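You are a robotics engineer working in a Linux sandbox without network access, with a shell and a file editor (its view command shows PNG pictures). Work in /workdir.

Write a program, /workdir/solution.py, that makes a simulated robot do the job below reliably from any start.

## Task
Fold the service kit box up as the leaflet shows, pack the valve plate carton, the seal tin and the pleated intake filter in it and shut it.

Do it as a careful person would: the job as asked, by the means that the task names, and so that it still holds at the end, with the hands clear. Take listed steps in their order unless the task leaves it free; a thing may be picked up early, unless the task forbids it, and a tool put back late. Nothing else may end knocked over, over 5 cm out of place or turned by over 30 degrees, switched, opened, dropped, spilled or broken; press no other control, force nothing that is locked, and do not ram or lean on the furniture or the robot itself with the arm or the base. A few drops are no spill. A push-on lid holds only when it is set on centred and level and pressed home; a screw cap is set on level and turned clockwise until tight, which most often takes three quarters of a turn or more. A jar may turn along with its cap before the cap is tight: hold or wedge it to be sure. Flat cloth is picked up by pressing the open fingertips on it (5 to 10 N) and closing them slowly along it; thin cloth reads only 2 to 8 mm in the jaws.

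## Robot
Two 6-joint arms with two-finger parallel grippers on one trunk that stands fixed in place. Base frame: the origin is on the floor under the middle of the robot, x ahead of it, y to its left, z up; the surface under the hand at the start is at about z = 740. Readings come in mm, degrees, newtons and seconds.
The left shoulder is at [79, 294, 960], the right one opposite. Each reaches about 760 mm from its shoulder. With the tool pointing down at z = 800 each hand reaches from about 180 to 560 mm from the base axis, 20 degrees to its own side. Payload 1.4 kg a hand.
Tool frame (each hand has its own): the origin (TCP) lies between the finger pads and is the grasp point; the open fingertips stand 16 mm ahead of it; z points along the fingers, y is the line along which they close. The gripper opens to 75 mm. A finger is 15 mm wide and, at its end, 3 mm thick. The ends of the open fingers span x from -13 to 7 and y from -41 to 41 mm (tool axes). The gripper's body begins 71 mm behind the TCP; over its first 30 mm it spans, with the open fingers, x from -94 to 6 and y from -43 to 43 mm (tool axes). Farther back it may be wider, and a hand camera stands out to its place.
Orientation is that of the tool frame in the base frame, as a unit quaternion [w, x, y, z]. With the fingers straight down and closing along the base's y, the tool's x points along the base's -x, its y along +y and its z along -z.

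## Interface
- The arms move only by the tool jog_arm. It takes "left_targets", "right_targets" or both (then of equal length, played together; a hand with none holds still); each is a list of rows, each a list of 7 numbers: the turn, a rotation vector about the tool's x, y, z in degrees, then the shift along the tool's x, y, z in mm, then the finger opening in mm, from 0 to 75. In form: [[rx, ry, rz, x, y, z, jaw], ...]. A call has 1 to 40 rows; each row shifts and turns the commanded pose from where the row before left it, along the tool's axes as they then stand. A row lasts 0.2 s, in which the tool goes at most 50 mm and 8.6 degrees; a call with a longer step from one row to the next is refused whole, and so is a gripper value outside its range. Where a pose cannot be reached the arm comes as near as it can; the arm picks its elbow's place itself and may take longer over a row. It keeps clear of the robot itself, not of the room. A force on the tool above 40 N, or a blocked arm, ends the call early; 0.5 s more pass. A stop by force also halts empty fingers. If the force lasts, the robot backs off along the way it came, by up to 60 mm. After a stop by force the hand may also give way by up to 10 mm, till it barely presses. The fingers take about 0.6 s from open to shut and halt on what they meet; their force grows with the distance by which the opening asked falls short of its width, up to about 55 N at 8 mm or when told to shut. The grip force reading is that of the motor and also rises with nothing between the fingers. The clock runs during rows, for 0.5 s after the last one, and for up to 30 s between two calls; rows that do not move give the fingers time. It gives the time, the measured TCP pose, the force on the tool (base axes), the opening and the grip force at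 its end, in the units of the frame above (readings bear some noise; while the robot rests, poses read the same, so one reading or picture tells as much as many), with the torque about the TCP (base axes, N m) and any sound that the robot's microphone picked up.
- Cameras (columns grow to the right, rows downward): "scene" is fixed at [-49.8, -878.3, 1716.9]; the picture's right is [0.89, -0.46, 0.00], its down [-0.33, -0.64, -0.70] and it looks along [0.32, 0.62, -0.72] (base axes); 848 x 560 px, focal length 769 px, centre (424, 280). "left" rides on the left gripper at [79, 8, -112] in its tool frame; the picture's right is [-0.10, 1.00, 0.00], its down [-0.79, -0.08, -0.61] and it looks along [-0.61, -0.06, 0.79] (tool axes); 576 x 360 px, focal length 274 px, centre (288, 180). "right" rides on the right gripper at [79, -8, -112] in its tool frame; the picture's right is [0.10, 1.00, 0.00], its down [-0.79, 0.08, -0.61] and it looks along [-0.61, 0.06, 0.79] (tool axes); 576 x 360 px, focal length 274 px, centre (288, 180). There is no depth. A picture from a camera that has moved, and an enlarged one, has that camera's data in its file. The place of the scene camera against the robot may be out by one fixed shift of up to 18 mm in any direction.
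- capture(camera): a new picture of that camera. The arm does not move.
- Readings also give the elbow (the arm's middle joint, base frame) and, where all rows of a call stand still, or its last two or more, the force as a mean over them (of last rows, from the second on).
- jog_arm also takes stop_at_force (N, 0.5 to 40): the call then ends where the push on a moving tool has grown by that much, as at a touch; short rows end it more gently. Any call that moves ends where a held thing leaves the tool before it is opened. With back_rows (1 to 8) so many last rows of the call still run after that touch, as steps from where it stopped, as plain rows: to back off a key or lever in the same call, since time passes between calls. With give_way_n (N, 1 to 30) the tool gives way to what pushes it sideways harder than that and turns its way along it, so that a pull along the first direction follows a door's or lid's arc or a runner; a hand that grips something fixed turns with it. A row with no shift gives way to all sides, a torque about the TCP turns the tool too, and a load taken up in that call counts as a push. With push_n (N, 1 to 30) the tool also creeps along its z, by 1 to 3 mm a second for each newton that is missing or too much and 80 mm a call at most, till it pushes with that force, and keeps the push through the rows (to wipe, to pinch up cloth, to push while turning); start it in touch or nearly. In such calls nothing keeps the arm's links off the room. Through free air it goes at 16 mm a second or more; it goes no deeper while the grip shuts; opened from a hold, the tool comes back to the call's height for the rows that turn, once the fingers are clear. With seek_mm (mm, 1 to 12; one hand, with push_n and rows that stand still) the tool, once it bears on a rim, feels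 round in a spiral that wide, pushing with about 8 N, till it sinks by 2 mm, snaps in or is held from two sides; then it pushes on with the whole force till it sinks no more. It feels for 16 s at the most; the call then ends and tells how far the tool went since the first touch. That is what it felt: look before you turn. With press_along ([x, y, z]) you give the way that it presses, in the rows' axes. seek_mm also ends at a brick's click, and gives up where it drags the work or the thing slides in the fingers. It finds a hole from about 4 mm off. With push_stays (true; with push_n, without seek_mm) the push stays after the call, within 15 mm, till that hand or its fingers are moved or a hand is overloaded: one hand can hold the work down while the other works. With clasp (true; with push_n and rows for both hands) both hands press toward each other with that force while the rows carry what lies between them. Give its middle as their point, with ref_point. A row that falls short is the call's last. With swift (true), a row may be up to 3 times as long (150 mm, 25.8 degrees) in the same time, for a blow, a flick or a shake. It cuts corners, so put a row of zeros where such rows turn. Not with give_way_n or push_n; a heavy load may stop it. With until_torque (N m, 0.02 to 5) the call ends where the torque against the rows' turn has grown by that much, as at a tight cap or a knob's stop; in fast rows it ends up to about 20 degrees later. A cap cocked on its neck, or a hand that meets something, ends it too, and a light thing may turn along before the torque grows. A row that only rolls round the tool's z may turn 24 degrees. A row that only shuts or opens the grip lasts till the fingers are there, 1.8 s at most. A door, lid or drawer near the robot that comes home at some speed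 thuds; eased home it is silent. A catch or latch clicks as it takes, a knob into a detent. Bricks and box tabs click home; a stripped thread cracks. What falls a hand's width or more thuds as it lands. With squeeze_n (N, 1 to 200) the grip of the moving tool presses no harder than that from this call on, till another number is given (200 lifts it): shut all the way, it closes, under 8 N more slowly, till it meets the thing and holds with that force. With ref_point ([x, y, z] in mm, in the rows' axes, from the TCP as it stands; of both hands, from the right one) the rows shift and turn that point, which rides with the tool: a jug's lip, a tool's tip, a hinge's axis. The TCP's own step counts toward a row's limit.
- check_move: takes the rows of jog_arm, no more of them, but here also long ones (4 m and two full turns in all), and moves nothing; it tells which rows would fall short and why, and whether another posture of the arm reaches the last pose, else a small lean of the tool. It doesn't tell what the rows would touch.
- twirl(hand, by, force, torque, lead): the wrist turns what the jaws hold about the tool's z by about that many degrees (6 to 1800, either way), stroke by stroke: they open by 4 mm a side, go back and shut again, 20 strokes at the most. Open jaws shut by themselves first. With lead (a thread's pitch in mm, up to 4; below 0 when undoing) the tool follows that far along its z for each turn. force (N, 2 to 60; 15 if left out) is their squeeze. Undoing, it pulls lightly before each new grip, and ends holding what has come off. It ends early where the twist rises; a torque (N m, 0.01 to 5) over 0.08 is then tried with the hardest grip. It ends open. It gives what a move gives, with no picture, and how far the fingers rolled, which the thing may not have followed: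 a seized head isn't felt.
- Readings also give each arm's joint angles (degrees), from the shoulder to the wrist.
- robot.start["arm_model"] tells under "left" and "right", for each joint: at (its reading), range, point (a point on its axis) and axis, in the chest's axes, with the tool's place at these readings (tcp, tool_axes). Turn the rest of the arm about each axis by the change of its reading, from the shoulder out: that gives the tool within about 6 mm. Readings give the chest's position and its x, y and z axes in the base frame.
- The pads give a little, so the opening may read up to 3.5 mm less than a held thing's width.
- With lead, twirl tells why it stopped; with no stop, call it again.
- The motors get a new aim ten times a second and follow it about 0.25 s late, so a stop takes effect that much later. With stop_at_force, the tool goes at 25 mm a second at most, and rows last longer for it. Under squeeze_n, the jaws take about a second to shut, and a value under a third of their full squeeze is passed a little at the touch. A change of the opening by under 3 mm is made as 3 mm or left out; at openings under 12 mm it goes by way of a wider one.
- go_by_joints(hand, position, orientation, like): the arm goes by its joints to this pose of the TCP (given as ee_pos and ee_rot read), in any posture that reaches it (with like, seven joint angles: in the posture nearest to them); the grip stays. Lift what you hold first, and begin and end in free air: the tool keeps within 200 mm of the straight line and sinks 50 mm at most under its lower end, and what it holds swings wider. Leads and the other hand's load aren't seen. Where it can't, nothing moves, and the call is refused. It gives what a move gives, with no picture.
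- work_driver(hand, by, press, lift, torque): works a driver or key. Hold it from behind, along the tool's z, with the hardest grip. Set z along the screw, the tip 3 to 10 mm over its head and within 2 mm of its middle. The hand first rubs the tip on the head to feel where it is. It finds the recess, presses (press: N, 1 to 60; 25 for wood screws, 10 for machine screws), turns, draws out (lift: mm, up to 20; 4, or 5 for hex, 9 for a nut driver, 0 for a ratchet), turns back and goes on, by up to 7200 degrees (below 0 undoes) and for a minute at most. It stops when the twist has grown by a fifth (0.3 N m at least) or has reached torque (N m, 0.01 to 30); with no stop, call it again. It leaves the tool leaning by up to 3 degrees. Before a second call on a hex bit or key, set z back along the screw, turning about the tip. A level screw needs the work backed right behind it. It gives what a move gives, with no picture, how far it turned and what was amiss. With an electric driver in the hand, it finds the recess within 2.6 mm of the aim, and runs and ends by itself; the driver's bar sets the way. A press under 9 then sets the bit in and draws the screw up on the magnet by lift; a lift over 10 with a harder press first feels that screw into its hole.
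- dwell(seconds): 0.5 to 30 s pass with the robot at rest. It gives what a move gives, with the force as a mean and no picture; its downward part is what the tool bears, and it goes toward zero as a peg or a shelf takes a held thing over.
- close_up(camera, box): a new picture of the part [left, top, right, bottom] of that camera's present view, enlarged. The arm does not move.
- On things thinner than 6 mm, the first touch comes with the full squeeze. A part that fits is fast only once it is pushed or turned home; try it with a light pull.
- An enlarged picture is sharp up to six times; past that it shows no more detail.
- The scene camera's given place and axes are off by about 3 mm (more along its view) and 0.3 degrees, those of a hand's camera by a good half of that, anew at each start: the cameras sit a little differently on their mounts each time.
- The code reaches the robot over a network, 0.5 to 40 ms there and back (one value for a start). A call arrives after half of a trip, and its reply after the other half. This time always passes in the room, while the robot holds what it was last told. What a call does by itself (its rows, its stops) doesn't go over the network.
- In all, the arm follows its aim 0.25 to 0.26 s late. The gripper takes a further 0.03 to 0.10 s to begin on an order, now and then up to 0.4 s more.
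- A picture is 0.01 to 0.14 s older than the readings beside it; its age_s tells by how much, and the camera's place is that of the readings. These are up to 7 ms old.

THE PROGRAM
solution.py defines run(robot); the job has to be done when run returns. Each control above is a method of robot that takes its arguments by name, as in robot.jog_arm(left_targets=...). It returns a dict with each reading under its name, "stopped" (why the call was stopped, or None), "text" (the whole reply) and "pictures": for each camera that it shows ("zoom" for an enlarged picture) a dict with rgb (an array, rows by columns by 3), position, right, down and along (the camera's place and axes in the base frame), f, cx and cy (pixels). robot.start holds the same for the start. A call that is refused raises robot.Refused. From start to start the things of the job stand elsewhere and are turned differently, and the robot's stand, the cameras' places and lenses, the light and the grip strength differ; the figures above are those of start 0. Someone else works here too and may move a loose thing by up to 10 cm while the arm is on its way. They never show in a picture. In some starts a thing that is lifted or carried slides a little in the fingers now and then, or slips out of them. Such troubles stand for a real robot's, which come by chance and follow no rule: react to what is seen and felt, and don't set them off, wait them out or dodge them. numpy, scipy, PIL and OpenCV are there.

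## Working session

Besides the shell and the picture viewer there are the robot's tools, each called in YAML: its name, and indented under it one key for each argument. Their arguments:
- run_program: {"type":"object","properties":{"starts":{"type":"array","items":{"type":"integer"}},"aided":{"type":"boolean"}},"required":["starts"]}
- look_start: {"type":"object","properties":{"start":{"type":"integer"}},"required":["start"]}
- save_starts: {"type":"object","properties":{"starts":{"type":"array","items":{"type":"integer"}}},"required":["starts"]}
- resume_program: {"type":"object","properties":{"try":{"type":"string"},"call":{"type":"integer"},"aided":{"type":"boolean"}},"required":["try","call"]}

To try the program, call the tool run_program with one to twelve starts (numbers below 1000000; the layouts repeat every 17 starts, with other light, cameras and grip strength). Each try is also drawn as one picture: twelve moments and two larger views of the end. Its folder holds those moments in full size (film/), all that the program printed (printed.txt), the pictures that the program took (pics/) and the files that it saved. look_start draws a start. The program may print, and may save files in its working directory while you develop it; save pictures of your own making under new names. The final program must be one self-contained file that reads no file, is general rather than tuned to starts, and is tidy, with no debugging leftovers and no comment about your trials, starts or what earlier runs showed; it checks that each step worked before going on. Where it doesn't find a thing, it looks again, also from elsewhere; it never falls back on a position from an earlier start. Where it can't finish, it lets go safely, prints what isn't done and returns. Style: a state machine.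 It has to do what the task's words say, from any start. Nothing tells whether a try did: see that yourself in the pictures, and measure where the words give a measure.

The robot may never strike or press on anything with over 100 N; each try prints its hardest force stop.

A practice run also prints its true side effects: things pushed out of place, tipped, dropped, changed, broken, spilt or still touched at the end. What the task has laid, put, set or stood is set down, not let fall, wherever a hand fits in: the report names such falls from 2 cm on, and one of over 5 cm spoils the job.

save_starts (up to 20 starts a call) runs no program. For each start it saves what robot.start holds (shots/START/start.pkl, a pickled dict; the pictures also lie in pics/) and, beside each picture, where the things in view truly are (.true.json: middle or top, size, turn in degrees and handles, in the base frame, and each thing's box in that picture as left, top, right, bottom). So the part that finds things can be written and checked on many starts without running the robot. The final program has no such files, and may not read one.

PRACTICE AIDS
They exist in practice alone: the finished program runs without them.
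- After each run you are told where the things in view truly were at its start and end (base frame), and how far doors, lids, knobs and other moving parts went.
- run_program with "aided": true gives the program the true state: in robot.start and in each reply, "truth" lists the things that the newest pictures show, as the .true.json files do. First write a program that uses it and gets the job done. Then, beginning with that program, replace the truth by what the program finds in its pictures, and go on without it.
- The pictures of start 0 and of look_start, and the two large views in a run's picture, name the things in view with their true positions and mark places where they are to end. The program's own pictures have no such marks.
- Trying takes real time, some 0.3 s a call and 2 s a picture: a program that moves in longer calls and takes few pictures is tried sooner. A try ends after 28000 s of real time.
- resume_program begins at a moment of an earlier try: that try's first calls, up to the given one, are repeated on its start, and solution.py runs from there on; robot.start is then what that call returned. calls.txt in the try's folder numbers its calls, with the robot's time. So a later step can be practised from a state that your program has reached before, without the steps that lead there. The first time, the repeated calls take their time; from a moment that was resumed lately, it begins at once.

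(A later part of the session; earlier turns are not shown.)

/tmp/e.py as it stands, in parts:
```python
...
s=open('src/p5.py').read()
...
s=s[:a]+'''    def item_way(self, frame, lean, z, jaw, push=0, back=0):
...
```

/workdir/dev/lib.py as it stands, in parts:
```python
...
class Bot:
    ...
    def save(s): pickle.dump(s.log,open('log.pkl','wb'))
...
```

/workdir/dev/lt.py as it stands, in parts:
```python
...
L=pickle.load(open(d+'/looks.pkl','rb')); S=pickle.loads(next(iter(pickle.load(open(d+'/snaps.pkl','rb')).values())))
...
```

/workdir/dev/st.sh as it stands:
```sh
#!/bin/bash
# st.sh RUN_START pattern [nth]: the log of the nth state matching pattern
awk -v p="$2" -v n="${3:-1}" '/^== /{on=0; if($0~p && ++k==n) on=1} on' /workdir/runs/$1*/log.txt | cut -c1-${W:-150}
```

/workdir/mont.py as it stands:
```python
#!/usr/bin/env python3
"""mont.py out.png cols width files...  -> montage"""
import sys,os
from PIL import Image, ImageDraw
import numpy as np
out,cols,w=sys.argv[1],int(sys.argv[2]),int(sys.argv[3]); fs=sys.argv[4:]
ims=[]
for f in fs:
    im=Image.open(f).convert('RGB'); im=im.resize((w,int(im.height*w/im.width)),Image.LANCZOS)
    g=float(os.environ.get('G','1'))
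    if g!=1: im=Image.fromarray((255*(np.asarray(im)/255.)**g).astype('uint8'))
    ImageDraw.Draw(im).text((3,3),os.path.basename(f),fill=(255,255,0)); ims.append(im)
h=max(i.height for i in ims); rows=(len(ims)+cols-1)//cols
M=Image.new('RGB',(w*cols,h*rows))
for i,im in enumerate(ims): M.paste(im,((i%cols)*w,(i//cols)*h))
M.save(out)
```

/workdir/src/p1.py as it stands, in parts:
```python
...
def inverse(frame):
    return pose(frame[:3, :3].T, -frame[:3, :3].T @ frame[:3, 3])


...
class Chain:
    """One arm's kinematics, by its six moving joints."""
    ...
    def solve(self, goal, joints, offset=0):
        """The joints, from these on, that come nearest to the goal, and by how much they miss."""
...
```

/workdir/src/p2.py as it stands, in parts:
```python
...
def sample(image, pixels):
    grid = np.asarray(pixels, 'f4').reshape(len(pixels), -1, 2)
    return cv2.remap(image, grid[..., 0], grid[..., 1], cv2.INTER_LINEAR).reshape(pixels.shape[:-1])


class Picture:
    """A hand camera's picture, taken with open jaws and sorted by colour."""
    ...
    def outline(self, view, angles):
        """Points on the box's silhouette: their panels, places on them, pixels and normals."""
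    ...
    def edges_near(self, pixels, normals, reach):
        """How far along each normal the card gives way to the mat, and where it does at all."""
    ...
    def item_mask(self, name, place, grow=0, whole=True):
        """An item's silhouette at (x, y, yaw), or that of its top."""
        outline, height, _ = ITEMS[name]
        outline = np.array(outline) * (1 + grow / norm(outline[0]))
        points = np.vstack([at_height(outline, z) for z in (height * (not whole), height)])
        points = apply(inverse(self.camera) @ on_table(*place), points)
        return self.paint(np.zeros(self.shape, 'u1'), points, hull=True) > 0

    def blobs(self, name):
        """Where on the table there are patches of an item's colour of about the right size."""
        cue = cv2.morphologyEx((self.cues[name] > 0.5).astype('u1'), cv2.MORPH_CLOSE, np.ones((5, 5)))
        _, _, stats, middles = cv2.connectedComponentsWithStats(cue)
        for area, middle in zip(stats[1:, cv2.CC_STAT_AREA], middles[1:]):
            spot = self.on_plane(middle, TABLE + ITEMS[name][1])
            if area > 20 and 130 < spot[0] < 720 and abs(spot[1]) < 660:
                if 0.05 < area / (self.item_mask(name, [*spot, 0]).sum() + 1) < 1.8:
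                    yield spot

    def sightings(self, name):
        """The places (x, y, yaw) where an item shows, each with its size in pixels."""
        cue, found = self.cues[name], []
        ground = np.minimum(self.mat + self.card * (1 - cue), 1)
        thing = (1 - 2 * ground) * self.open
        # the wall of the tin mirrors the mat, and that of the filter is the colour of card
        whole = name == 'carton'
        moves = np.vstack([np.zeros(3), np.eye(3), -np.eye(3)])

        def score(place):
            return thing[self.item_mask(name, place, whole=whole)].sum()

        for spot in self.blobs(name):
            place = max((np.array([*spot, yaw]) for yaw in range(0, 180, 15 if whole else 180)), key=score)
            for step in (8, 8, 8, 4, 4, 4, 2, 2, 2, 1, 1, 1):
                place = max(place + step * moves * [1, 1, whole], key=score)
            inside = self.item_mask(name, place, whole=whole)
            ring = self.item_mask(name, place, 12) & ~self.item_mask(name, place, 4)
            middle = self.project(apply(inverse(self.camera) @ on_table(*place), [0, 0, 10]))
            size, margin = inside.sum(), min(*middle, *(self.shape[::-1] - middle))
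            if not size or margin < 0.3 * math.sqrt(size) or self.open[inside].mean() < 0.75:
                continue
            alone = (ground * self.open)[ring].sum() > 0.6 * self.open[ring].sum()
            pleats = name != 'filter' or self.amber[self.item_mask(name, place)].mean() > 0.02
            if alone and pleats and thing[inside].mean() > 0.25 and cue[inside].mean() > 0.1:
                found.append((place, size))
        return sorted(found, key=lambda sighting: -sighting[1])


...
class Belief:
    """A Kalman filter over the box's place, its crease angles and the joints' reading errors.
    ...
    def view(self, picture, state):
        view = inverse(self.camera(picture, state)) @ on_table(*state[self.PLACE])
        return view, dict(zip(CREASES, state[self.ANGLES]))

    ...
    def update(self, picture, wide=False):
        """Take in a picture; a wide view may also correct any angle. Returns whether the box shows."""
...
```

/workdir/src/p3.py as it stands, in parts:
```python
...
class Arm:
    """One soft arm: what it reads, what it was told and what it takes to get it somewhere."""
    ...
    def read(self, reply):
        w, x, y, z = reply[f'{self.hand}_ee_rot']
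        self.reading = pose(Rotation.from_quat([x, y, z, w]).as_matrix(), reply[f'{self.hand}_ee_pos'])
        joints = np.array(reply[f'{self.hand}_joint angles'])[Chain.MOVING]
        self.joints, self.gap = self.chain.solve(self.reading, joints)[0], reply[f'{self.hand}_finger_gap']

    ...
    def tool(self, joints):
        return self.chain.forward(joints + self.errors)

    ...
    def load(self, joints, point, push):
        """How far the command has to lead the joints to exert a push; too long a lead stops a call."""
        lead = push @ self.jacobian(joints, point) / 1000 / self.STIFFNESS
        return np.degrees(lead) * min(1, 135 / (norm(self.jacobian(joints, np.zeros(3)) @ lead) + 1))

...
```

```bash
cd /workdir && for s in 0 9 10 2 4; do echo "--- $s"; grep "^==\|TROUBLE\|^END" runs/095_start$s/log.txt | cut -c1-150 | paste -sd'|' | sed 's/== //g'; done
```

```text
--- 0
0 t=0 survey|18 t=18 move_aside filter items [('carton', '419,-411,164'), ('filter', '468,251,0')]|36 t=46 pry side- right|57 t=79 fold side- right|92 t=138 drag side- right|101 t=155 pry side+ right|120 t=181 fold side+ right|150 t=235 turn_ear back -1|167 t=273 turn_ear back 1|175 t=296 turn_ear front -1|191 t=335 turn_ear front 1|199 t=356 rock|214 t=383 curl|230 t=410 hook|255 t=453 roll|293 t=504 pry wing+ right|311 t=536 pry wing- right|329 t=560 pry flap right|349 t=590 fold wing+ right|384 t=641 fold wing- right|415 t=680 fold flap right|435 t=711 tip|452 t=744 pack carton items [('carton', '419,-411,164'), ('filter', '490,280,100')]|473 t=773 survey|492 t=795 survey|512 t=822 survey|532 t=850 survey|552 t=877 survey|572 t=904 survey|592 t=932 survey|END 596 943.0 {'front': 89, 'top': 82, 'inner': 97, 'back': 29, 'lid': 0, 'flap': 65, 'side+': 89, 'side-': 89, 'fe+': 90, 'fe-':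 90, 'be+': 89, 'be-'
--- 9
0 t=0 survey|18 t=18 move_aside filter items [('carton', '433,-436,94'), ('filter', '437,209,0')]|32 t=43 pry side- right|51 t=72 fold side- right|84 t=129 drag side- right|93 t=145 pry side+ right|113 t=172 fold side+ right|145 t=228 turn_ear back -1|163 t=267 turn_ear back 1|171 t=289 turn_ear front -1|187 t=328 turn_ear front 1|195 t=349 rock|210 t=377 curl|227 t=404 hook|TROUBLE 242 stopped in row 5 (left hand): the arm was blocked; the commanded pose is now the measured one|254 t=446 hook|278 t=485 roll|TROUBLE 309 the double wall does not shut|330 t=554 roll|364 t=604 seat|370 t=620 pry wing+ right|391 t=650 pry wing- right|411 t=675 pry flap right|429 t=702 fold wing+ right|462 t=751 fold wing- right|495 t=791 fold flap right|514 t=819 tip|531 t=853 pack carton items [('carton', '435,-439,95'), ('filter', '427,239,0')]|551 t=883 survey|570 t=904 survey|590 t=931 survey|610 t=958 survey|630 t=985 survey|650 t=1012 survey|670 t=1038 survey|END 674 1049.7 {'front': 89, 'top': 88, 'inner': 91, 'back': 28, 'lid': -1, 'flap': 50, 'side+': 89, 'side-': 89, 'fe+': 90, 'fe-': 90, 'be+': 89, 'be
--- 10
0 t=0 survey|6 t=4 move_aside carton items [('carton', '230,-472,93'), ('tin', '356,177,0'), ('filter', '446,177,0')]|TROUBLE 18 stopped in row 10 (right hand): the held thing left the tool; the commanded pose is now the measured one|27 t=36 move_aside tin items [('carton', '265,-497,13'), ('tin', '350,181,0'), ('filter', '442,177,0')]|43 t=61 move_aside filter items [('carton', '265,-497,13'), ('tin', '350,240,80'), ('filter', '442,177,0')]|57 t=81 pry side- right|77 t=114 fold side- right|113 t=176 drag side- right|122 t=194 pry side+ right|139 t=219 fold side+ right|TROUBLE 159 the right hand does not get to the box|171 t=262 fold side+ right|213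 t=337 turn_ear back -1|231 t=376 turn_ear back 1|239 t=399 turn_ear front -1|255 t=439 turn_ear front 1|263 t=460 rock|278 t=488 curl|295 t=516 hook|319 t=559 roll|TROUBLE 352 stopped in row 2 (left hand): the held thing left the tool; the commanded pose is now the measured one|363 t=622 roll|397 t=669 seat|416 t=705 seat|436 t=738 seat|TROUBLE 455 stopped in row 3 (left hand): the held thing left the tool; the commanded pose is now the measured one|470 t=784 seat|END 475 791.3 {'front': 89, 'top': 92, 'inner': 88, 'back': 0, 'lid': 0, 'flap': 0, 'side+': 89, 'side-': 89, 'fe+': 90, 'fe-': 90, 'be+': 89, 'be-': 
--- 2
0 t=0 survey|9 t=7 move_aside carton items [('carton', '312,-387,70'), ('tin', '222,265,0'), ('filter', '410,247,0')]|27 t=37 pry side- left|48 t=66 fold side- left|80 t=122 move_aside filter items [('carton', '330,-400,180'), ('tin', '222,265,0'), ('filter', '410,247,0')]|95 t=147 drag side- right|104 t=164 pry side+ right|122 t=189 fold side+ right|153 t=244 turn_ear back -1|168 t=280 turn_ear back 1|176 t=302 turn_ear front -1|191 t=340 turn_ear front 1|199 t=361 rock|214 t=390 curl|231 t=417 hook|258 t=461 roll|TROUBLE 288 the inner wall does not go down|300 t=518 roll|336 t=566 pry wing+ right|TROUBLE 345 stopped in row 1 (right hand): the force on the tool passed its limit at 40 N (the readings are from after the stop); the commanded pose i|357 t=595 pry wing+ right|TROUBLE 367 stopped in row 1 (right hand): the force on the tool passed its limit at 40 N (the readings are from after the stop); the commanded pose i|379 t=630 pry wing+ right|399 t=663 pry wing- right|419 t=688 pry flap right|438 t=716 fold wing+ right|470 t=766 fold wing+ right|507 t=811 fold wing+ right|539 t=852 fold wing- right|573 t=894 fold flap right|592 t=922 tip|609 t=955 pack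 carton items [('carton', '324,-406,-2'), ('tin', '225,263,0'), ('filter', '432,265,0')]|630 t=986 move_aside tin items [('tin', '225,263,0'), ('filter', '432,265,0')]|647 t=1024 pack tin items [('tin', '270,260,120'), ('filter', '432,265,0')]|667 t=1051 pack filter items [('filter', '432,265,0')]|687 t=1079 shut|715 t=1131 None|END 717 1136.1 {'front': 89, 'top': 82, 'inner': 97, 'back': 87, 'lid': 92, 'flap': 88, 'side+': 89, 'side-': 89, 'fe+': 90, 'fe-': 90, 'be+': 89, 'be
--- 4
0 t=0 survey|6 t=4 pry side+ left|25 t=35 fold side+ left|59 t=95 drag side+ right|68 t=116 pry side- right|87 t=143 fold side- right|117 t=198 turn_ear back -1|133 t=235 turn_ear back 1|141 t=258 turn_ear front -1|156 t=297 turn_ear front 1|164 t=317 rock|179 t=344 curl|194 t=369 hook|218 t=412 roll|252 t=461 drag side- right|261 t=478 pry wing+ right|281 t=505 pry wing- right|300 t=530 pry flap right|318 t=557 fold wing+ right|357 t=612 fold wing- right|388 t=651 fold flap right|409 t=681 tip|426 t=714 pack carton items [('carton', '424,-442,89'), ('tin', '460,322,0'), ('filter', '578,340,0')]|445 t=743 pack tin items [('tin', '460,322,0'), ('filter', '578,340,0')]|465 t=775 pack filter items [('filter', '578,340,0')]|485 t=803 shut|513 t=856 None|END 515 861.1 {'front': 90, 'top': 81, 'inner': 98, 'back': 89, 'lid': 94, 'flap': 87, 'side+': 90, 'side-': 90, 'fe+': 90, 'fe-': 90, 'be+': 90, 'be-
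```

```bash
cd /workdir && W=200 dev/st.sh 095_start0 survey | head -30; ls runs/095_start0/pics | head -20; cat dev/clr.py; cat dev/lay.py; python dev/lay.py
```

```text
== 0 t=0 survey
 1 survey:1060 l[-146,230,254] e[-1,0,4] g75 r[-145,-228,256] e[0,2,6] g75 | box=354,42,741,173 carton=424,-407,749,0 filter=465,257,751,0
 4 survey:1060 l[-38,230,249] e[2,0,-1] g75 r[-39,-230,249] e[1,0,-1] g75 | tin=265,310,750,0
  look 6 l 147/0 box3,1,-1
  look 6 r 196/0 box1,0,-2
  look 6 l 216/0 box4,-1,-2
  look 6 r 269/0 box4,-4,-1
  look 6 l 127/0 box3,-3,-1
  look 6 r 143/0 box3,-3,-1
 7 survey:1060 l[72,-112,251] e[-2,0,1] g75 r[24,205,248] e[-4,0,-2] g75 |
  look 9 l 127/0 box2,-3,-1
  look 9 r 144/0 box1,-2,-1
 10 survey:1060 l[66,-284,249] e[0,0,-1] g75 r[-25,370,250] e[3,0,0] g75 |
  look 12 l 117/0 box1,-3,-1
  look 12 r 128/0 box1,-3,-1
 13 survey:1060 l[8,-376,252] e[0,-3,2] g75 r[-109,439,249] e[-1,0,-1] g75 |
  look 15 l FAILED 0/0 box1,-3,-1
  look 15 r FAILED 0/0 box1,-3,-1
 16 survey:1060 l[7,-373,249] e[-1,0,-1] g75 r[-108,437,249] e[-1,-1,-1] g75 |
  look 18 l 200/0 box1,-3,-1
  look 18 r 232/0 box1,-2,-1
000_left.json
000_left.png
000_right.json
000_right.png
000_scene.json
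000_scene.png
002_left.json
002_left.png
003_right.json
003_right.png
005_left.json
005_left.png
006_right.json
006_right.png
009_left.json
009_left.png
010_right.json
010_right.png
012_left.json
012_left.png
import sys,os,pickle,glob
os.makedirs('/tmp/dry',exist_ok=True); os.chdir('/tmp/dry')
exec(open('/workdir/solution.py').read())
def load(run,n):
    S=pickle.load(open(glob.glob(f'/workdir/runs/{run}*/snaps.pkl')[0],'rb')); d=pickle.loads(S[n])
    job=Job.__new__(Job); job.rig=Rig.__new__(Rig); job.arms=job.rig.arms={}; job.put_back=None; job.rig.clicks=0; d['job'].pop('seated',0)
    for h in HANDS:
        a=job.arms[h]=Arm.__new__(Arm); a.lost=False; vars(a).update(d['arms'][h]); a.chain=Chain.__new__(Chain); vars(a.chain).update(d['chains'][h])
    job.belief=Belief(job.arms); vars(job.belief).update(d['belief']); vars(job).update(d['job']); return job
import json,glob,pickle,numpy as np
for st in range(17):
    T={}
    for f in glob.glob(f'/workdir/shots/{st}/pics/*.true.json'):
        for t in json.load(open(f))['things']: T.setdefault(t['name'],dict(t,cams=''))['cams']+=f.split('_')[-1][0]
    o=f'{st:2d}'
    for n in ('service kit box','valve plate carton','seal tin','pleated intake filter'):
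        t=T.get(n); o+=f" | {t['centre'][0]:.0f},{t['centre'][1]:.0f},{t['yaw']:.0f} {t['cams']}" if t else ' | -'
    print(o,[n for n in T if 'service kit' not in n and n not in('valve plate carton','seal tin','pleated intake filter')], pickle.load(open(f'/workdir/shots/{st}/start.pkl','rb'))['pictures']['scene']['position'])
 0 | 354,42,173 srl | 424,-407,165 srl | - | 465,257,-92 srl [] [ -49.8 -878.3 1716.9]
 1 | 353,-59,165 srl | 449,-418,100 srl | 325,203,-12 srl | 482,158,-19 srl [] [ 139.8  660.  1125. ]
 2 | 328,17,-162 srl | 322,-381,70 srl | 227,267,28 srl | 412,248,58 srl [] [ 120.1  746.9 1091.5]
 3 | 418,14,-178 srl | 608,-255,-49 srl | 483,266,86 srl | 422,343,15 srl [] [ -20.6 1219.1 1914.6]
 4 | 529,46,-164 srl | 410,-447,-93 srl | 461,317,-37 srl | 580,330,173 srl [] [ 178.4  157.9 1854.3]
 5 | 403,43,177 srl | 317,-491,-99 srl | 386,296,155 srl | 474,399,150 srl [] [  83.3 1087.2 1536. ]
 6 | 384,-87,168 srl | 414,-471,103 srl | 338,272,96 srl | 457,211,125 srl [] [ -41.3 -791.4 1230.3]
 7 | 354,-6,158 srl | 268,-383,-140 srl | 272,253,45 srl | 493,283,-54 srl [] [ -13.4 -622.5 1552.9]
 8 | 467,-16,166 srl | 529,-448,149 srl | 359,323,-147 srl | 512,214,-92 srl [] [ 239.8 -321.4 1757.7]
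 9 | 318,-4,164 srl | 433,-431,-84 srl | 223,225,145 srl | 423,209,-81 srl [] [ 237.9 1159.7 1914.4]
10 | 280,-128,-179 srl | 223,-487,178 srl | 355,180,101 srl | 445,178,-106 srl [] [-181.3 -160.5 2097.4]
11 | 397,-147,-31 srl | 313,-492,-112 srl | 488,253,-161 srl | 261,148,-36 srl [] [  13.9  -43.3 1767.7]
12 | 389,83,180 srl | 466,-392,-173 srl | 345,322,12 srl | 435,335,116 srl [] [  77.3  -42.9 1748.5]
13 | 315,-67,-6 srl | 510,-363,-6 srl | 539,183,-40 srl | 357,286,142 srl [] [  82.    45.5 2074.6]
14 | 420,-27,-153 srl | 523,-523,-40 srl | 357,250,-17 srl | 434,339,108 srl [] [   6.7 -776.1 1412.5]
15 | 455,34,154 srl | 340,-411,-173 srl | 300,337,-147 srl | 535,376,-46 srl [] [ 129.3 -137.4 1811.6]
16 | 459,-34,-178 srl | 540,-422,66 srl | 525,221,13 srl | 608,147,64 srl [] [ 220.5 -215.  1727.2]
```

```bash
cd /workdir && ls runs/095_start0/pics/*left.png | head -8; python mont.py /tmp/m.png 4 480 runs/095_start0/pics/000_left.png $(ls runs/095_start0/pics/*left.png | sed -n 2,7p) runs/095_start0/pics/000_scene.png
```

```text
runs/095_start0/pics/000_left.png
runs/095_start0/pics/002_left.png
runs/095_start0/pics/005_left.png
runs/095_start0/pics/009_left.png
runs/095_start0/pics/012_left.png
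runs/095_start0/pics/016_left.png
runs/095_start0/pics/020_left.png
runs/095_start0/pics/025_left.png
```

View /tmp/m.png

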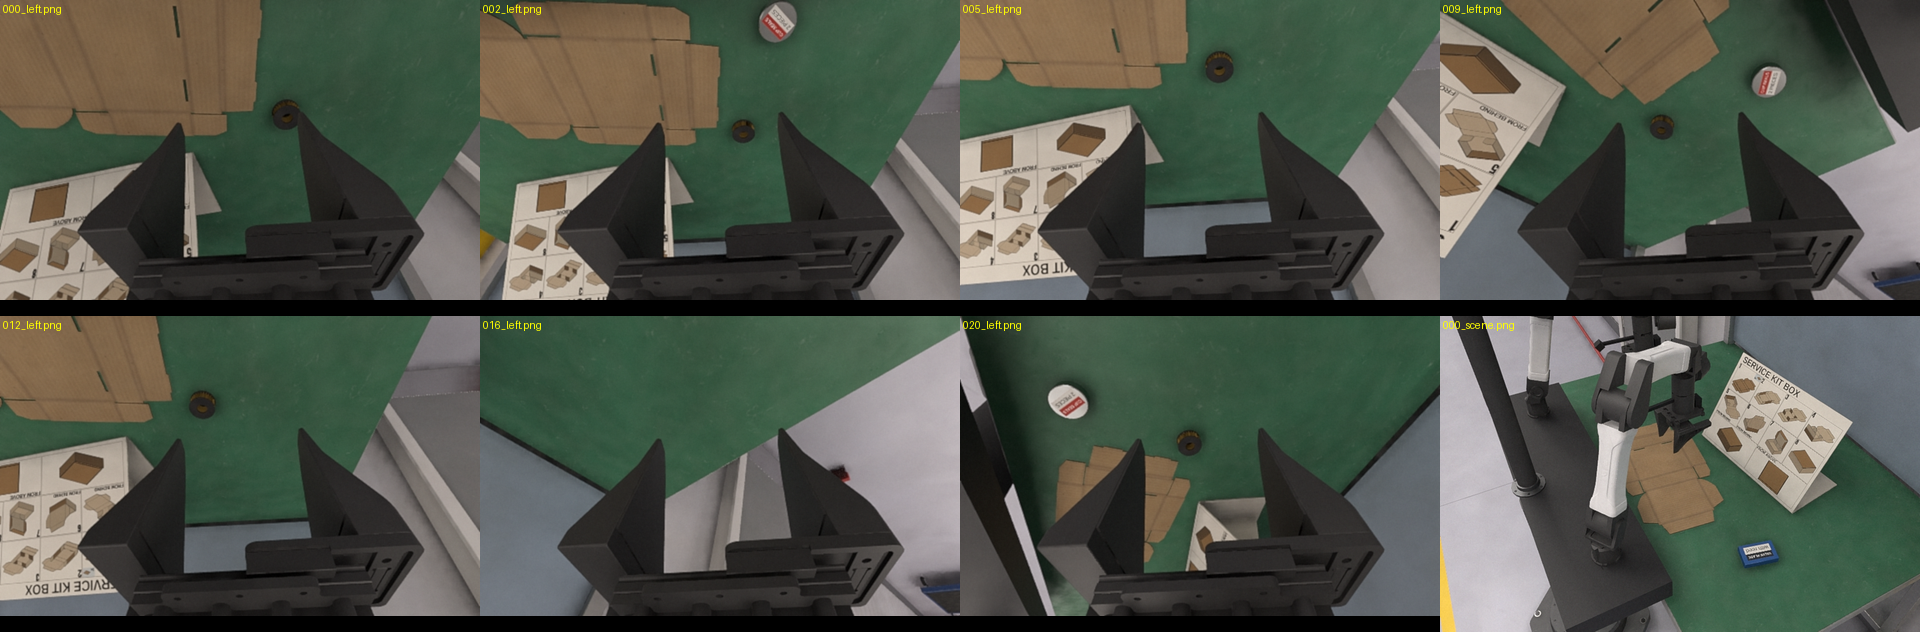

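```bash
cd /workdir && cat dev/lt.py; cat runs/095_start0/pics/002_left.json | head -40; ls dev; cat dev/vt.py | head -50
```

```text
# offline test of failed looks: lt.py RUN_START [offset] [calls]
import sys,pickle,glob,time,json,os,re
exec(''.join(open(f'/workdir/src/p{i}.py').read() for i in (1,2,3)))
from PIL import Image
d='/workdir/runs/'+sys.argv[1]; off=int(sys.argv[2]) if len(sys.argv)>2 else 0
L=pickle.load(open(d+'/looks.pkl','rb')); S=pickle.loads(next(iter(pickle.load(open(d+'/snaps.pkl','rb')).values())))
fails={(int(m[1]),{'l':'left','r':'right'}[m[2]]) for m in re.finditer(r'look (\d+) (\w) FAILED (?!0/0)',open(d+'/log.txt').read())}
if len(sys.argv)>3: fails={k for k in L if str(k[0]) in sys.argv[3].split(',')}
def load(n,h):
    A=L[n,h]['arm']; pos=(A['reading']@A['mount'])[:3,3]; c=[]
    for f in sorted(glob.glob(f'{d}/pics/*_{h}.json')):
        if 'true' in f: continue
        j=json.load(open(f)); k=int(os.path.basename(f).split('_')[0])
        if norm(np.array(j['position'])-pos)<0.35 and k>=n*0.9: c.append((k,f,j))
    if not c: return
    k,f,j=min(c,key=lambda x:abs(x[0]-n*1.15)); j['rgb']=np.array(Image.open(f[:-4]+'png').convert('RGB')); return j
for n,h in sorted(fails)[:14]:
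    data=load(n,h)
    if data is None: continue
    e=copy.deepcopy(L[n,h]); a=Arm.__new__(Arm); vars(a).update(e['arm']); a.chain=Chain.__new__(Chain); vars(a.chain).update(S['chains'][h])
    b=Belief({h:a}); vars(b).update(e['belief']); p=Picture(h,data); t0=time.time(); ok=b.update(p); r,w=p.agreement(*b.view(p,b.state))
    print(n,h[0],ok,f'{r.sum()}/{w.sum()}',*[f'{k}={v:.0f}({e["true"][k]:.0f})' for k,v in b.angles.items() if abs(v-e['true'].get(k,v))>6],f'{time.time()-t0:.1f}s')
{"position": [164.4, 238.2, 1114.1], "right": [0.0977, 0.9952, 0.005], "down": [0.7294, -0.0749, 0.6799], "along": [0.677, -0.0628, -0.7332], "f": 274.3, "cx": 288.0, "cy": 180.0, "age_s": 0.05}__pycache__
card.py
clr.py
core.py
cov.py
dbg.py
dry.py
ed.py
ft.py
jl.py
job.py
lay.py
lg.py
lib.py
lt.py
off.py
rig.py
st.sh
sv.py
t1.py
t2.py
t3.py
t4.py
t5.py
tail.py
vt.py
# offline vision test on survey pickles / start pictures
import sys,pickle,glob,time,json
exec(''.join(open(f'/workdir/src/p{i}.py').read() for i in (1,2)))
np.set_printoptions(precision=1,suppress=True,linewidth=170)
class A:
    def __init__(s,start,h):
        s.chain=Chain(start,h); w,x,y,z=start[h+'_ee_rot']; T=pose(Rotation.from_quat([x,y,z,w]).as_matrix(),start[h+'_ee_pos'])
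        s.joints=s.last_seen=s.chain.solve(T,s.chain.zero)[0]; s.mount=inverse(T)@Picture(h,start['pictures'][h]).read; s.errors=np.zeros(6); s.lens=s.mount
NAMES={'carton':'valve plate carton','tin':'seal tin','filter':'pleated intake filter'}
def test(tag,start,pics,truth):
    arms={h:A(start,h) for h in HANDS}; b=Belief(arms); t=truth['service kit box']; print('==',tag)
    for h in HANDS: arms[h].lens=true_mount(arms[h].mount,[Picture(h,d) for g,d in pics if g==h])
    for h,d in pics:
        t0=time.time(); p=Picture(h,d); ok=b.update(p); r,w=p.agreement(*b.view(p,b.state)); t1=time.time()
        o=f'{h[0]} {int(ok)} {r.sum()}/{w.sum()} box err {np.r_[b.place[:2]-t["centre"][:2],wrap(b.place[2]-t["yaw"])]} {t1-t0:.1f}s'
        for n in ITEMS:
            F=p.sightings(n); f=F and F[0]; o+=' +%d'%(len(F)-1) if len(F)>1 else ''
            if f and NAMES[n] in truth: tt=truth[NAMES[n]]; o+=f' {n} {(f[0][:2]-tt["centre"][:2]).round()}'+(f'{(f[0][2]-tt["yaw"]+90)%180-90:.0f}' if n=='carton' else '')
        print(o,f'{time.time()-t1:.1f}s')
if __name__=='__main__':
  if sys.argv[1]=='s':
    for f in sorted(glob.glob('/workdir/runs/074*/survey.pkl')): test(f,*pickle.load(open(f,'rb')))
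  else:
    for st in range(17):
        s=pickle.load(open(f'/workdir/shots/{st}/start.pkl','rb')); T={t['name']:t for t in json.load(open(f'/workdir/shots/{st}/pics/000_scene.true.json'))['things']}
        test(st,s,[(h,s['pictures'][h]) for h in HANDS[::-1]],T)
```

```bash
cd /workdir && cat > dev/it.py <<'EOF'
# offline test of item sightings: it.py RUN_START name [from to]
import sys,pickle,glob,time,json,os,re
src=''.join(open(f'/workdir/src/p{i}.py').read() for i in (1,2,3))
src=src.replace("            if alone and pleats","            DBG(name,place,size,(ground * self.open)[ring].sum()/self.open[ring].sum(),pleats,thing[inside].mean(),cue[inside].mean())\n            if alone and pleats")
src=src.replace("            if area > 20 and","            DB2(area,spot,self.item_mask(name, [*spot, 0]).sum())\n            if area > 20 and")
def DBG(n,p,*a): print('   cand',p.round(),np.round(a,2))
def DB2(a,s,m):
    if a>10 and V: print('   blob',a,s.round(),m)
exec(src); V=1
from PIL import Image
d='/workdir/runs/'+sys.argv[1]; name=sys.argv[2]; lo,hi=map(int,sys.argv[3:5])
S=pickle.load(open(d+'/snaps.pkl','rb')); k=min(k for k in S if k>0 and k>=hi*0.8); S=pickle.loads(S[k])
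for f in sorted(glob.glob(f'{d}/pics/*_left.json')+glob.glob(f'{d}/pics/*_right.json')):
    n=int(os.path.basename(f).split('_')[0]); h=f.split('_')[-1][:-5]
    if not lo<=n<=hi: continue
    j=json.load(open(f)); j['rgb']=np.array(Image.open(f[:-4]+'png').convert('RGB')); p=Picture(h,j)
    a=Arm.__new__(Arm); vars(a).update(S['arms'][h]); a.chain=Chain.__new__(Chain); vars(a.chain).update(S['chains'][h])
    T=p.read@inverse(a.mount); q=a.chain.solve(T,a.solve(T)[0])[0]; p.camera=a.tool(q)@a.lens
    print(n,h); print('  ->',[(x[0].round(),x[1]) for x in p.sightings(name)])
EOF
python dev/it.py 095_start0 tin 0 20 | grep -v "blob [0-9] "; python - <<'EOF'
from PIL import Image
import numpy as np
im=Image.open('/workdir/runs/095_start0/pics/002_left.png').convert('RGB'); im2=Image.open('/workdir/runs/095_start0/pics/009_left.png').convert('RGB')
o=Image.new('RGB',(960,480)); o.paste(im.crop((327,0,387,60)).resize((480,480),Image.NEAREST),(0,0)); o.paste(im2.crop((365,68,425,128)).resize((480,480),Image.NEAREST),(480,0)); o.save('/tmp/m.png')
print(np.array(im)[34:40,350:356].reshape(-1,3).mean(0), np.array(im)[320:350,220:360].mean((0,1)))
EOF
```

```text
0 left
  -> []
0 right
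  -> []
2 left
   blob 315 [272. 301.] 1994
   cand [266. 306.   0.] [1.84e+03 1.00e+00 1.00e+00 6.80e-01 1.00e-01]
  -> []
3 right
  -> []
5 left
  -> []
6 right
  -> []
9 left
   blob 158 [273. 299.] 1516
   cand [268. 302.   0.] [1.266e+03 1.000e+00 1.000e+00 6.100e-01 6.000e-02]
  -> []
10 right
  -> []
12 left
  -> []
13 right
  -> []
16 left
   blob 48 [423. 755.] 889
  -> []
17 right
  -> []
20 left
   blob 201 [274. 303.] 1816
   cand [269. 308.   0.] [1.552e+03 1.000e+00 1.000e+00 7.000e-01 6.000e-02]
  -> []
[153.16666667  78.66666667  72.75      ] [42.92142857 40.39547619 39.29261905]
```

```bash
cd /workdir && W=170 dev/st.sh 095_start10 move_aside 1; W=170 dev/st.sh 095_start10 "fold side+" 1 | head -30
```

```text
== 6 t=4 move_aside carton items [('carton', '230,-472,93'), ('tin', '356,177,0'), ('filter', '446,177,0')]
 7 park:1002 l[-13,-507,169] e[-1,-1,-1] g75 |
 8 pick:1248 r[48,328,81] e[-1,-1,1] g75 |
  look 9 r 43/0 box-6,1,-1
 10 pick:1248 r[70,359,43] e[3,-1,-2] g75 |
  look 11 r 91/0 box-5,2,-1
 12 pick:1248 r[71,358,43] e[3,-1,-2] g75 |
  look 13 r 42/0 box-4,3,-1
 14 pick:1261 r[64,359,30] e[2,0,-2] g75 |
 16 pick:1263 r[63,356,5] e[1,-4,1] g75 |
 17 pick:1264 grip r[60,361,4] e[-2,1,0] g58 |
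  TEXT 18 stopped in row 10 (right hand): the held thing left the tool
 18 set_down:1273 r[8,373,24] e[0,0,0] g32 | carton=275,-497,749,0
TROUBLE 18 stopped in row 10 (right hand): the held thing left the tool; the commanded pose is now the measured one
 19 withdraw:1200 r[8,372,23] e[0,0,-0] g53 |
 20 park:1002 r[-16,252,169] e[-2,-3,-1] g75 |
 22 survey:1060 l[23,-354,254] e[2,2,4] g75 r[21,103,253] e[0,-2,3] g75 |
 25 survey:1060 l[-85,-357,250] e[-1,-1,0] g75 r[-83,106,249] e[2,1,-1] g75 |
  look 27 l 117/0 box-6,1,-1
  look 27 r 195/0 box-6,3,-1
  look 27 l 61/0 box-6,3,-1
  look 27 r 132/0 box-6,3,-1
== 77 t=114 fold side- right
 78 fold:1390 r[-142,43,65] e[-2,1,-3] g75 |
 79 hold:1033 l[11,-45,74] e[3,-1,-1] g0 |
  look 80 l 150/0 box-4,3,-1 side-=13(13)
 81 hold:1034 l[10,-44,25] e[2,0,1] g0 |
 85 hold:1036 l[9,-44,7] e[1,0,4] f[0,2,-6] g0 |
 86 hold:1037 l[10,-45,4] e[2,-1,1] f[0,6,-20] g0 |
 87 fold:1390 r[-142,43,67] e[-3,1,-1] g75 |
  look 88 r 124/0 box-4,5,-1
 89 stroke:1417 r[-145,41,7] e[-4,-1,1] g75 |
 93 stroke:1420 r[-128,43,2] e[6,1,-4] f[5,0,-1] g75 |
 94 stroke:1424 r[-121,43,18] e[6,1,-3] f[6,0,2] g75 | side-=34
 95 stroke:1424 r[-111,43,29] e[6,1,-4] f[5,0,1] g75 | side-=52
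 96 stroke:1424 r[-97,44,37] e[7,2,-3] f[5,0,-0] g75 | side-=73
 97 stroke:1435 wait |
 98 stroke:1438 r[-135,41,68] e[1,-1,-2] g75 | side-=38
  look 99 r 124/1 box-4,4,-1 side-=37(38)
 100 stroke:1417 r[-130,42,15] e[3,0,0] g75 |
 104 stroke:1420 r[-122,43,12] e[3,1,-3] f[1,0,0] g75 |
 105 stroke:1424 r[-105,43,24] e[8,1,-2] f[4,0,0] g75 | side-=61
 106 stroke:1424 r[-87,43,31] e[7,1,-3] f[5,0,0] g75 | side-=84
 107 stroke:1424 r[-73,42,29] e[7,0,-3] f[5,0,-0] g75 | side-=113
 108 stroke:1424 r[-66,43,26] e[0,1,0] f[3,0,-3] g75 | side-=128
 109 stroke:1432 r[-63,42,23] e[2,0,-1] f[4,0,-7] g75 | side-=135
 110 stroke:1433 wait | fe-=-3 be-=-3
 111 stroke:1435 wait |
 112 stroke:1438 r[-108,42,67] e[-1,0,-3] g75 | side-=81
  look 113 r 125/0 box-4,5,-0 side-=81(81)
```

save_starts:
  starts: [100,101,102,103,104,105,106,107,108,109,110,111,112,113,114,115,116,117,118,119]

```text
shots/100: start.pkl, pics/000_scene.true.json, pics/000_right.true.json, pics/000_left.true.json
shots/101: start.pkl, pics/000_scene.true.json, pics/000_right.true.json, pics/000_left.true.json
shots/102: start.pkl, pics/000_scene.true.json, pics/000_right.true.json, pics/000_left.true.json
shots/103: start.pkl, pics/000_scene.true.json, pics/000_right.true.json, pics/000_left.true.json
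shots/104: start.pkl, pics/000_scene.true.json, pics/000_right.true.json, pics/000_left.true.json
shots/105: start.pkl, pics/000_scene.true.json, pics/000_right.true.json, pics/000_left.true.json
shots/106: start.pkl, pics/000_scene.true.json, pics/000_right.true.json, pics/000_left.true.json
shots/107: start.pkl, pics/000_scene.true.json, pics/000_right.true.json, pics/000_left.true.json
shots/108: start.pkl, pics/000_scene.true.json, pics/000_right.true.json, pics/000_left.true.json
shots/109: start.pkl, pics/000_scene.true.json, pics/000_right.true.json, pics/000_left.true.json
shots/110: start.pkl, pics/000_scene.true.json, pics/000_right.true.json, pics/000_left.true.json
shots/111: start.pkl, pics/000_scene.true.json, pics/000_right.true.json, pics/000_left.true.json
shots/112: start.pkl, pics/000_scene.true.json, pics/000_right.true.json, pics/000_left.true.json
shots/113: start.pkl, pics/000_scene.true.json, pics/000_right.true.json, pics/000_left.true.json
shots/114: start.pkl, pics/000_scene.true.json, pics/000_right.true.json, pics/000_left.true.json
shots/115: start.pkl, pics/000_scene.true.json, pics/000_right.true.json, pics/000_left.true.json
shots/116: start.pkl, pics/000_scene.true.json, pics/000_right.true.json, pics/000_left.true.json
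shots/117: start.pkl, pics/000_scene.true.json, pics/000_right.true.json, pics/000_left.true.json
shots/118: start.pkl, pics/000_scene.true.json, pics/000_right.true.json, pics/000_left.true.json
shots/119: start.pkl, pics/000_scene.true.json, pics/000_right.true.json, pics/000_left.true.json
```

```bash
cd /workdir && cat dev/st.sh; awk '/^== 139/,/^== 213/' runs/095_start10/log.txt | cut -c1-170 | head -60
```

```text
#!/bin/bash
# st.sh RUN_START pattern [nth]: the log of the nth state matching pattern
awk -v p="$2" -v n="${3:-1}" '/^== /{on=0; if($0~p && ++k==n) on=1} on' /workdir/runs/$1*/log.txt | cut -c1-${W:-150}
== 139 t=219 fold side+ right
 140 fold:1390 r[139,40,71] e[-1,-2,3] g75 |
 141 hold:1033 l[11,-31,76] e[3,1,1] g0 |
  look 142 l 109/0 box-1,5,-0 side+=14(13)
 143 hold:1034 l[7,-31,25] e[-1,1,1] g0 |
 146 hold:1036 l[7,-31,4] e[-1,1,1] f[0,1,-6] g0 |
 147 hold:1037 l[8,-32,2] e[0,0,-1] f[0,4,-20] g0 |
 148 fold:1390 r[139,37,71] e[-1,-3,3] g75 |
  look 149 r FAILED 13/13 box-1,5,-0 side+=14(13)
 150 fold:1390 r[141,39,158] e[1,-1,0] g75 |
  look 151 r 85/0 box-3,5,-0 side+=14(13)
 152 fold:1390 r[140,39,70] e[0,-1,2] g75 |
  look 153 r FAILED 86/13 box-3,5,-0
 154 fold:1390 r[141,41,159] e[1,2,1] g75 |
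  look 155 r 86/0 box-3,5,-0
 156 fold:1390 r[143,42,68] e[3,3,-0] g75 |
  look 157 r FAILED 86/12 box-3,5,-0
 158 fold:1390 r[140,39,159] e[-1,0,1] g75 |
  look 159 r 83/0 box-3,5,-0
TROUBLE 159 the right hand does not get to the box
 160 withdraw:1200 r[140,40,159] e[-1,0,1] g75 |
 161 park:1002 r[95,354,170] e[-1,1,0] g75 |
 162 park:1002 l[101,-407,174] e[0,1,4] g75 |
 163 survey:1060 l[138,-258,251] e[3,-1,1] g75 r[131,203,250] e[-1,0,0] g75 |
 166 survey:1060 l[29,-258,249] e[0,0,-1] g75 r[27,202,246] e[0,0,-4] g75 |
  look 168 l 184/0 box-1,0,-0
  look 168 r 277/0 box0,1,-0
  look 168 l 95/0 box0,1,-0
  look 168 r 135/0 box1,1,-0
 169 survey:1060 l[90,-193,252] e[-3,-1,2] g75 r[91,128,249] e[0,0,-1] g75 |
  look 171 l 66/0 box0,0,-0
  look 171 r 164/0 box-1,1,-0
== 171 t=262 fold side+ right
 172 park:1002 l[103,-410,169] e[1,1,-1] g75 |
 173 fold:1390 r[142,42,68] e[2,0,0] g75 |
 174 hold:1033 l[10,-33,77] e[2,-1,2] g0 |
  look 175 l 111/0 box-1,1,-0
 176 hold:1034 l[11,-33,22] e[3,-1,-2] g0 |
 180 hold:1036 l[10,-32,4] e[2,0,1] f[0,1,-6] g0 |
 181 hold:1037 l[11,-33,2] e[3,-1,-1] f[0,4,-20] g0 |
 182 fold:1390 r[143,42,68] e[2,0,-0] g75 |
  look 183 r FAILED 11/20 box-1,1,-0
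 184 fold:1390 r[141,42,157] e[1,0,-1] g75 |
  look 185 r 86/0 box-2,1,-0
 186 fold:1390 r[143,42,68] e[2,0,1] g75 |
  look 187 r FAILED 86/13 box-2,1,-0
 188 fold:1390 r[141,43,159] e[1,1,1] g75 |
  look 189 r 84/0 box-2,1,-0
 190 fold:1390 r[141,42,66] e[0,0,-2] g75 |
  look 191 r 88/13 box-2,2,-0
 192 stroke:1417 r[142,43,6] e[1,1,1] g75 |
 193 stroke:1420 r[131,42,8] e[-3,0,2] f[-5,0,-1] g75 |
 194 stroke:1424 r[124,42,20] e[-2,0,-1] f[-6,0,2] g75 | side+=29
 195 stroke:1424 r[119,43,28] e[3,1,-4] f[-5,0,1] g75 | side+=40
 196 stroke:1424 r[114,43,34] e[7,1,-3] f[-5,0,0] g75 | side+=51
 197 stroke:1424 r[99,43,42] e[-1,1,3] f[-5,0,-0] g75 | side+=72
 198 stroke:1435 wait | side+=74
 199 stroke:1438 r[135,43,71] e[-1,1,1] g75 | side+=37
  look 200 r 91/12 box-3,2,-0 side+=39(37)
 201 stroke:1417 r[132,44,17] e[0,2,1] g75 |
```

```bash
cd /workdir && cat > dev/lv.py <<'EOF'
# draw looks: lv.py RUN_START calls
import sys
run,calls=sys.argv[1:3]; sys.argv=['',run,'0','-1']
exec(open('/workdir/dev/lt.py').read())
ims=[]
for n,h in sorted(k for k in L if str(k[0]) in calls.split(',')):
    data=load(n,h)
    e=copy.deepcopy(L[n,h]); a=Arm.__new__(Arm); vars(a).update(e['arm']); a.chain=Chain.__new__(Chain); vars(a.chain).update(S['chains'][h])
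    b=Belief({h:a}); vars(b).update(e['belief']); p=Picture(h,data); ok=b.update(p); v=b.view(p,b.state)
    panels,_,pix,nor=p.outline(*v); off,found=p.edges_near(pix,nor,4); right=found&(abs(off)<2)
    wrong=~right&((sample(p.mat,pix-3*nor)>0.6)|(sample(p.card,pix+3*nor)>0.6))
    im=cv2.resize(data['rgb'],None,fx=1.6,fy=1.6)
    for q,r,w in zip(pix,right,wrong): cv2.circle(im,tuple((q*1.6).astype(int)),2,(0,255,0) if r else (255,0,0) if w else (0,0,255),-1)
    cv2.putText(im,f'{n} {ok}',(5,20),0,0.6,(255,255,0),2); ims.append(im)
if len(ims)%2: ims.append(ims[0]*0)
Image.fromarray(np.vstack([np.hstack(ims[i:i+2]) for i in range(0,len(ims),2)])).save('/tmp/m.png')
EOF
python dev/lv.py 095_start10 149,153
```

```text
Traceback (most recent call last):
  File "/workdir/dev/lv.py", line 9, in <module>
    b=Belief({h:a}); vars(b).update(e['belief']); p=Picture(h,data); ok=b.update(p); v=b.view(p,b.state)
                                                    ~~~~~~~^^^^^^^^
  File "<string>", line 256, in __init__
TypeError: 'NoneType' object is not subscriptable
```

View /tmp/m.png

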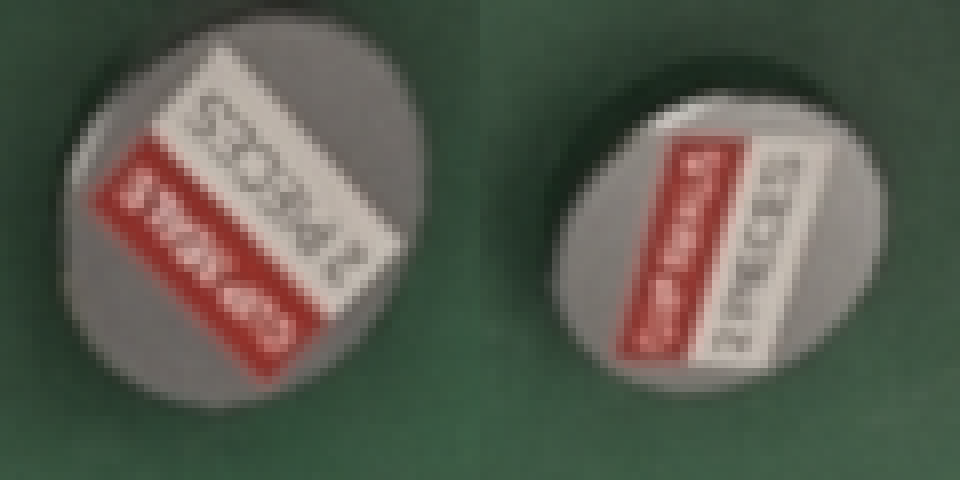

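```bash
cd /workdir && ls runs/095_start10/pics/*.png | wc -l; ls runs/095_start10/pics/ | grep png | tr '\n' ' ' | cut -c1-1500; sed -n 145,156p runs/095_start10/calls.txt | cut -c1-120
```

```text
81
000_left.png 000_right.png 000_scene.png 002_left.png 003_right.png 005_left.png 006_right.png 010_right.png 013_right.png 015_right.png 028_left.png 029_right.png 031_left.png 032_right.png 037_left.png 039_left.png 054_left.png 057_left.png 073_right.png 098_left.png 108_right.png 120_right.png 137_right.png 141_right.png 148_right.png 150_right.png 170_left.png 178_right.png 180_right.png 182_right.png 184_right.png 186_right.png 189_right.png 194_left.png 195_right.png 198_left.png 199_right.png 201_left.png 202_right.png 207_left.png 215_right.png 217_right.png 219_right.png 222_right.png 224_right.png 233_right.png 248_right.png 252_left.png 261_right.png 270_right.png 282_right.png 288_left.png 297_left.png 307_left.png 320_left.png 322_left.png 325_right.png 342_right.png 347_left.png 368_right.png 374_left.png 405_left.png 406_right.png 408_left.png 409_right.png 414_right.png 421_left.png 448_left.png 453_left.png 467_left.png 474_left.png 488_left.png 496_left.png 511_left.png 512_right.png 514_left.png 515_right.png 517_left.png 518_right.png 520_left.png 521_right.png 
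145 229.1 s jog_arm
146 231.5 s jog_arm
147 232.7 s jog_arm
148 234.2 s jog_arm
149 234.3 s capture
150 236.9 s jog_arm
151 236.9 s capture
152 239.0 s jog_arm
153 239.1 s capture
154 241.3 s jog_arm
155 241.4 s capture
156 243.4 s jog_arm
```

```bash
cd /workdir && sed -i 's/-pos)<0.35 and/-pos)<1.2 and/' dev/lt.py && python dev/lv.py 095_start10 149,153
```

```text
(no output)
```

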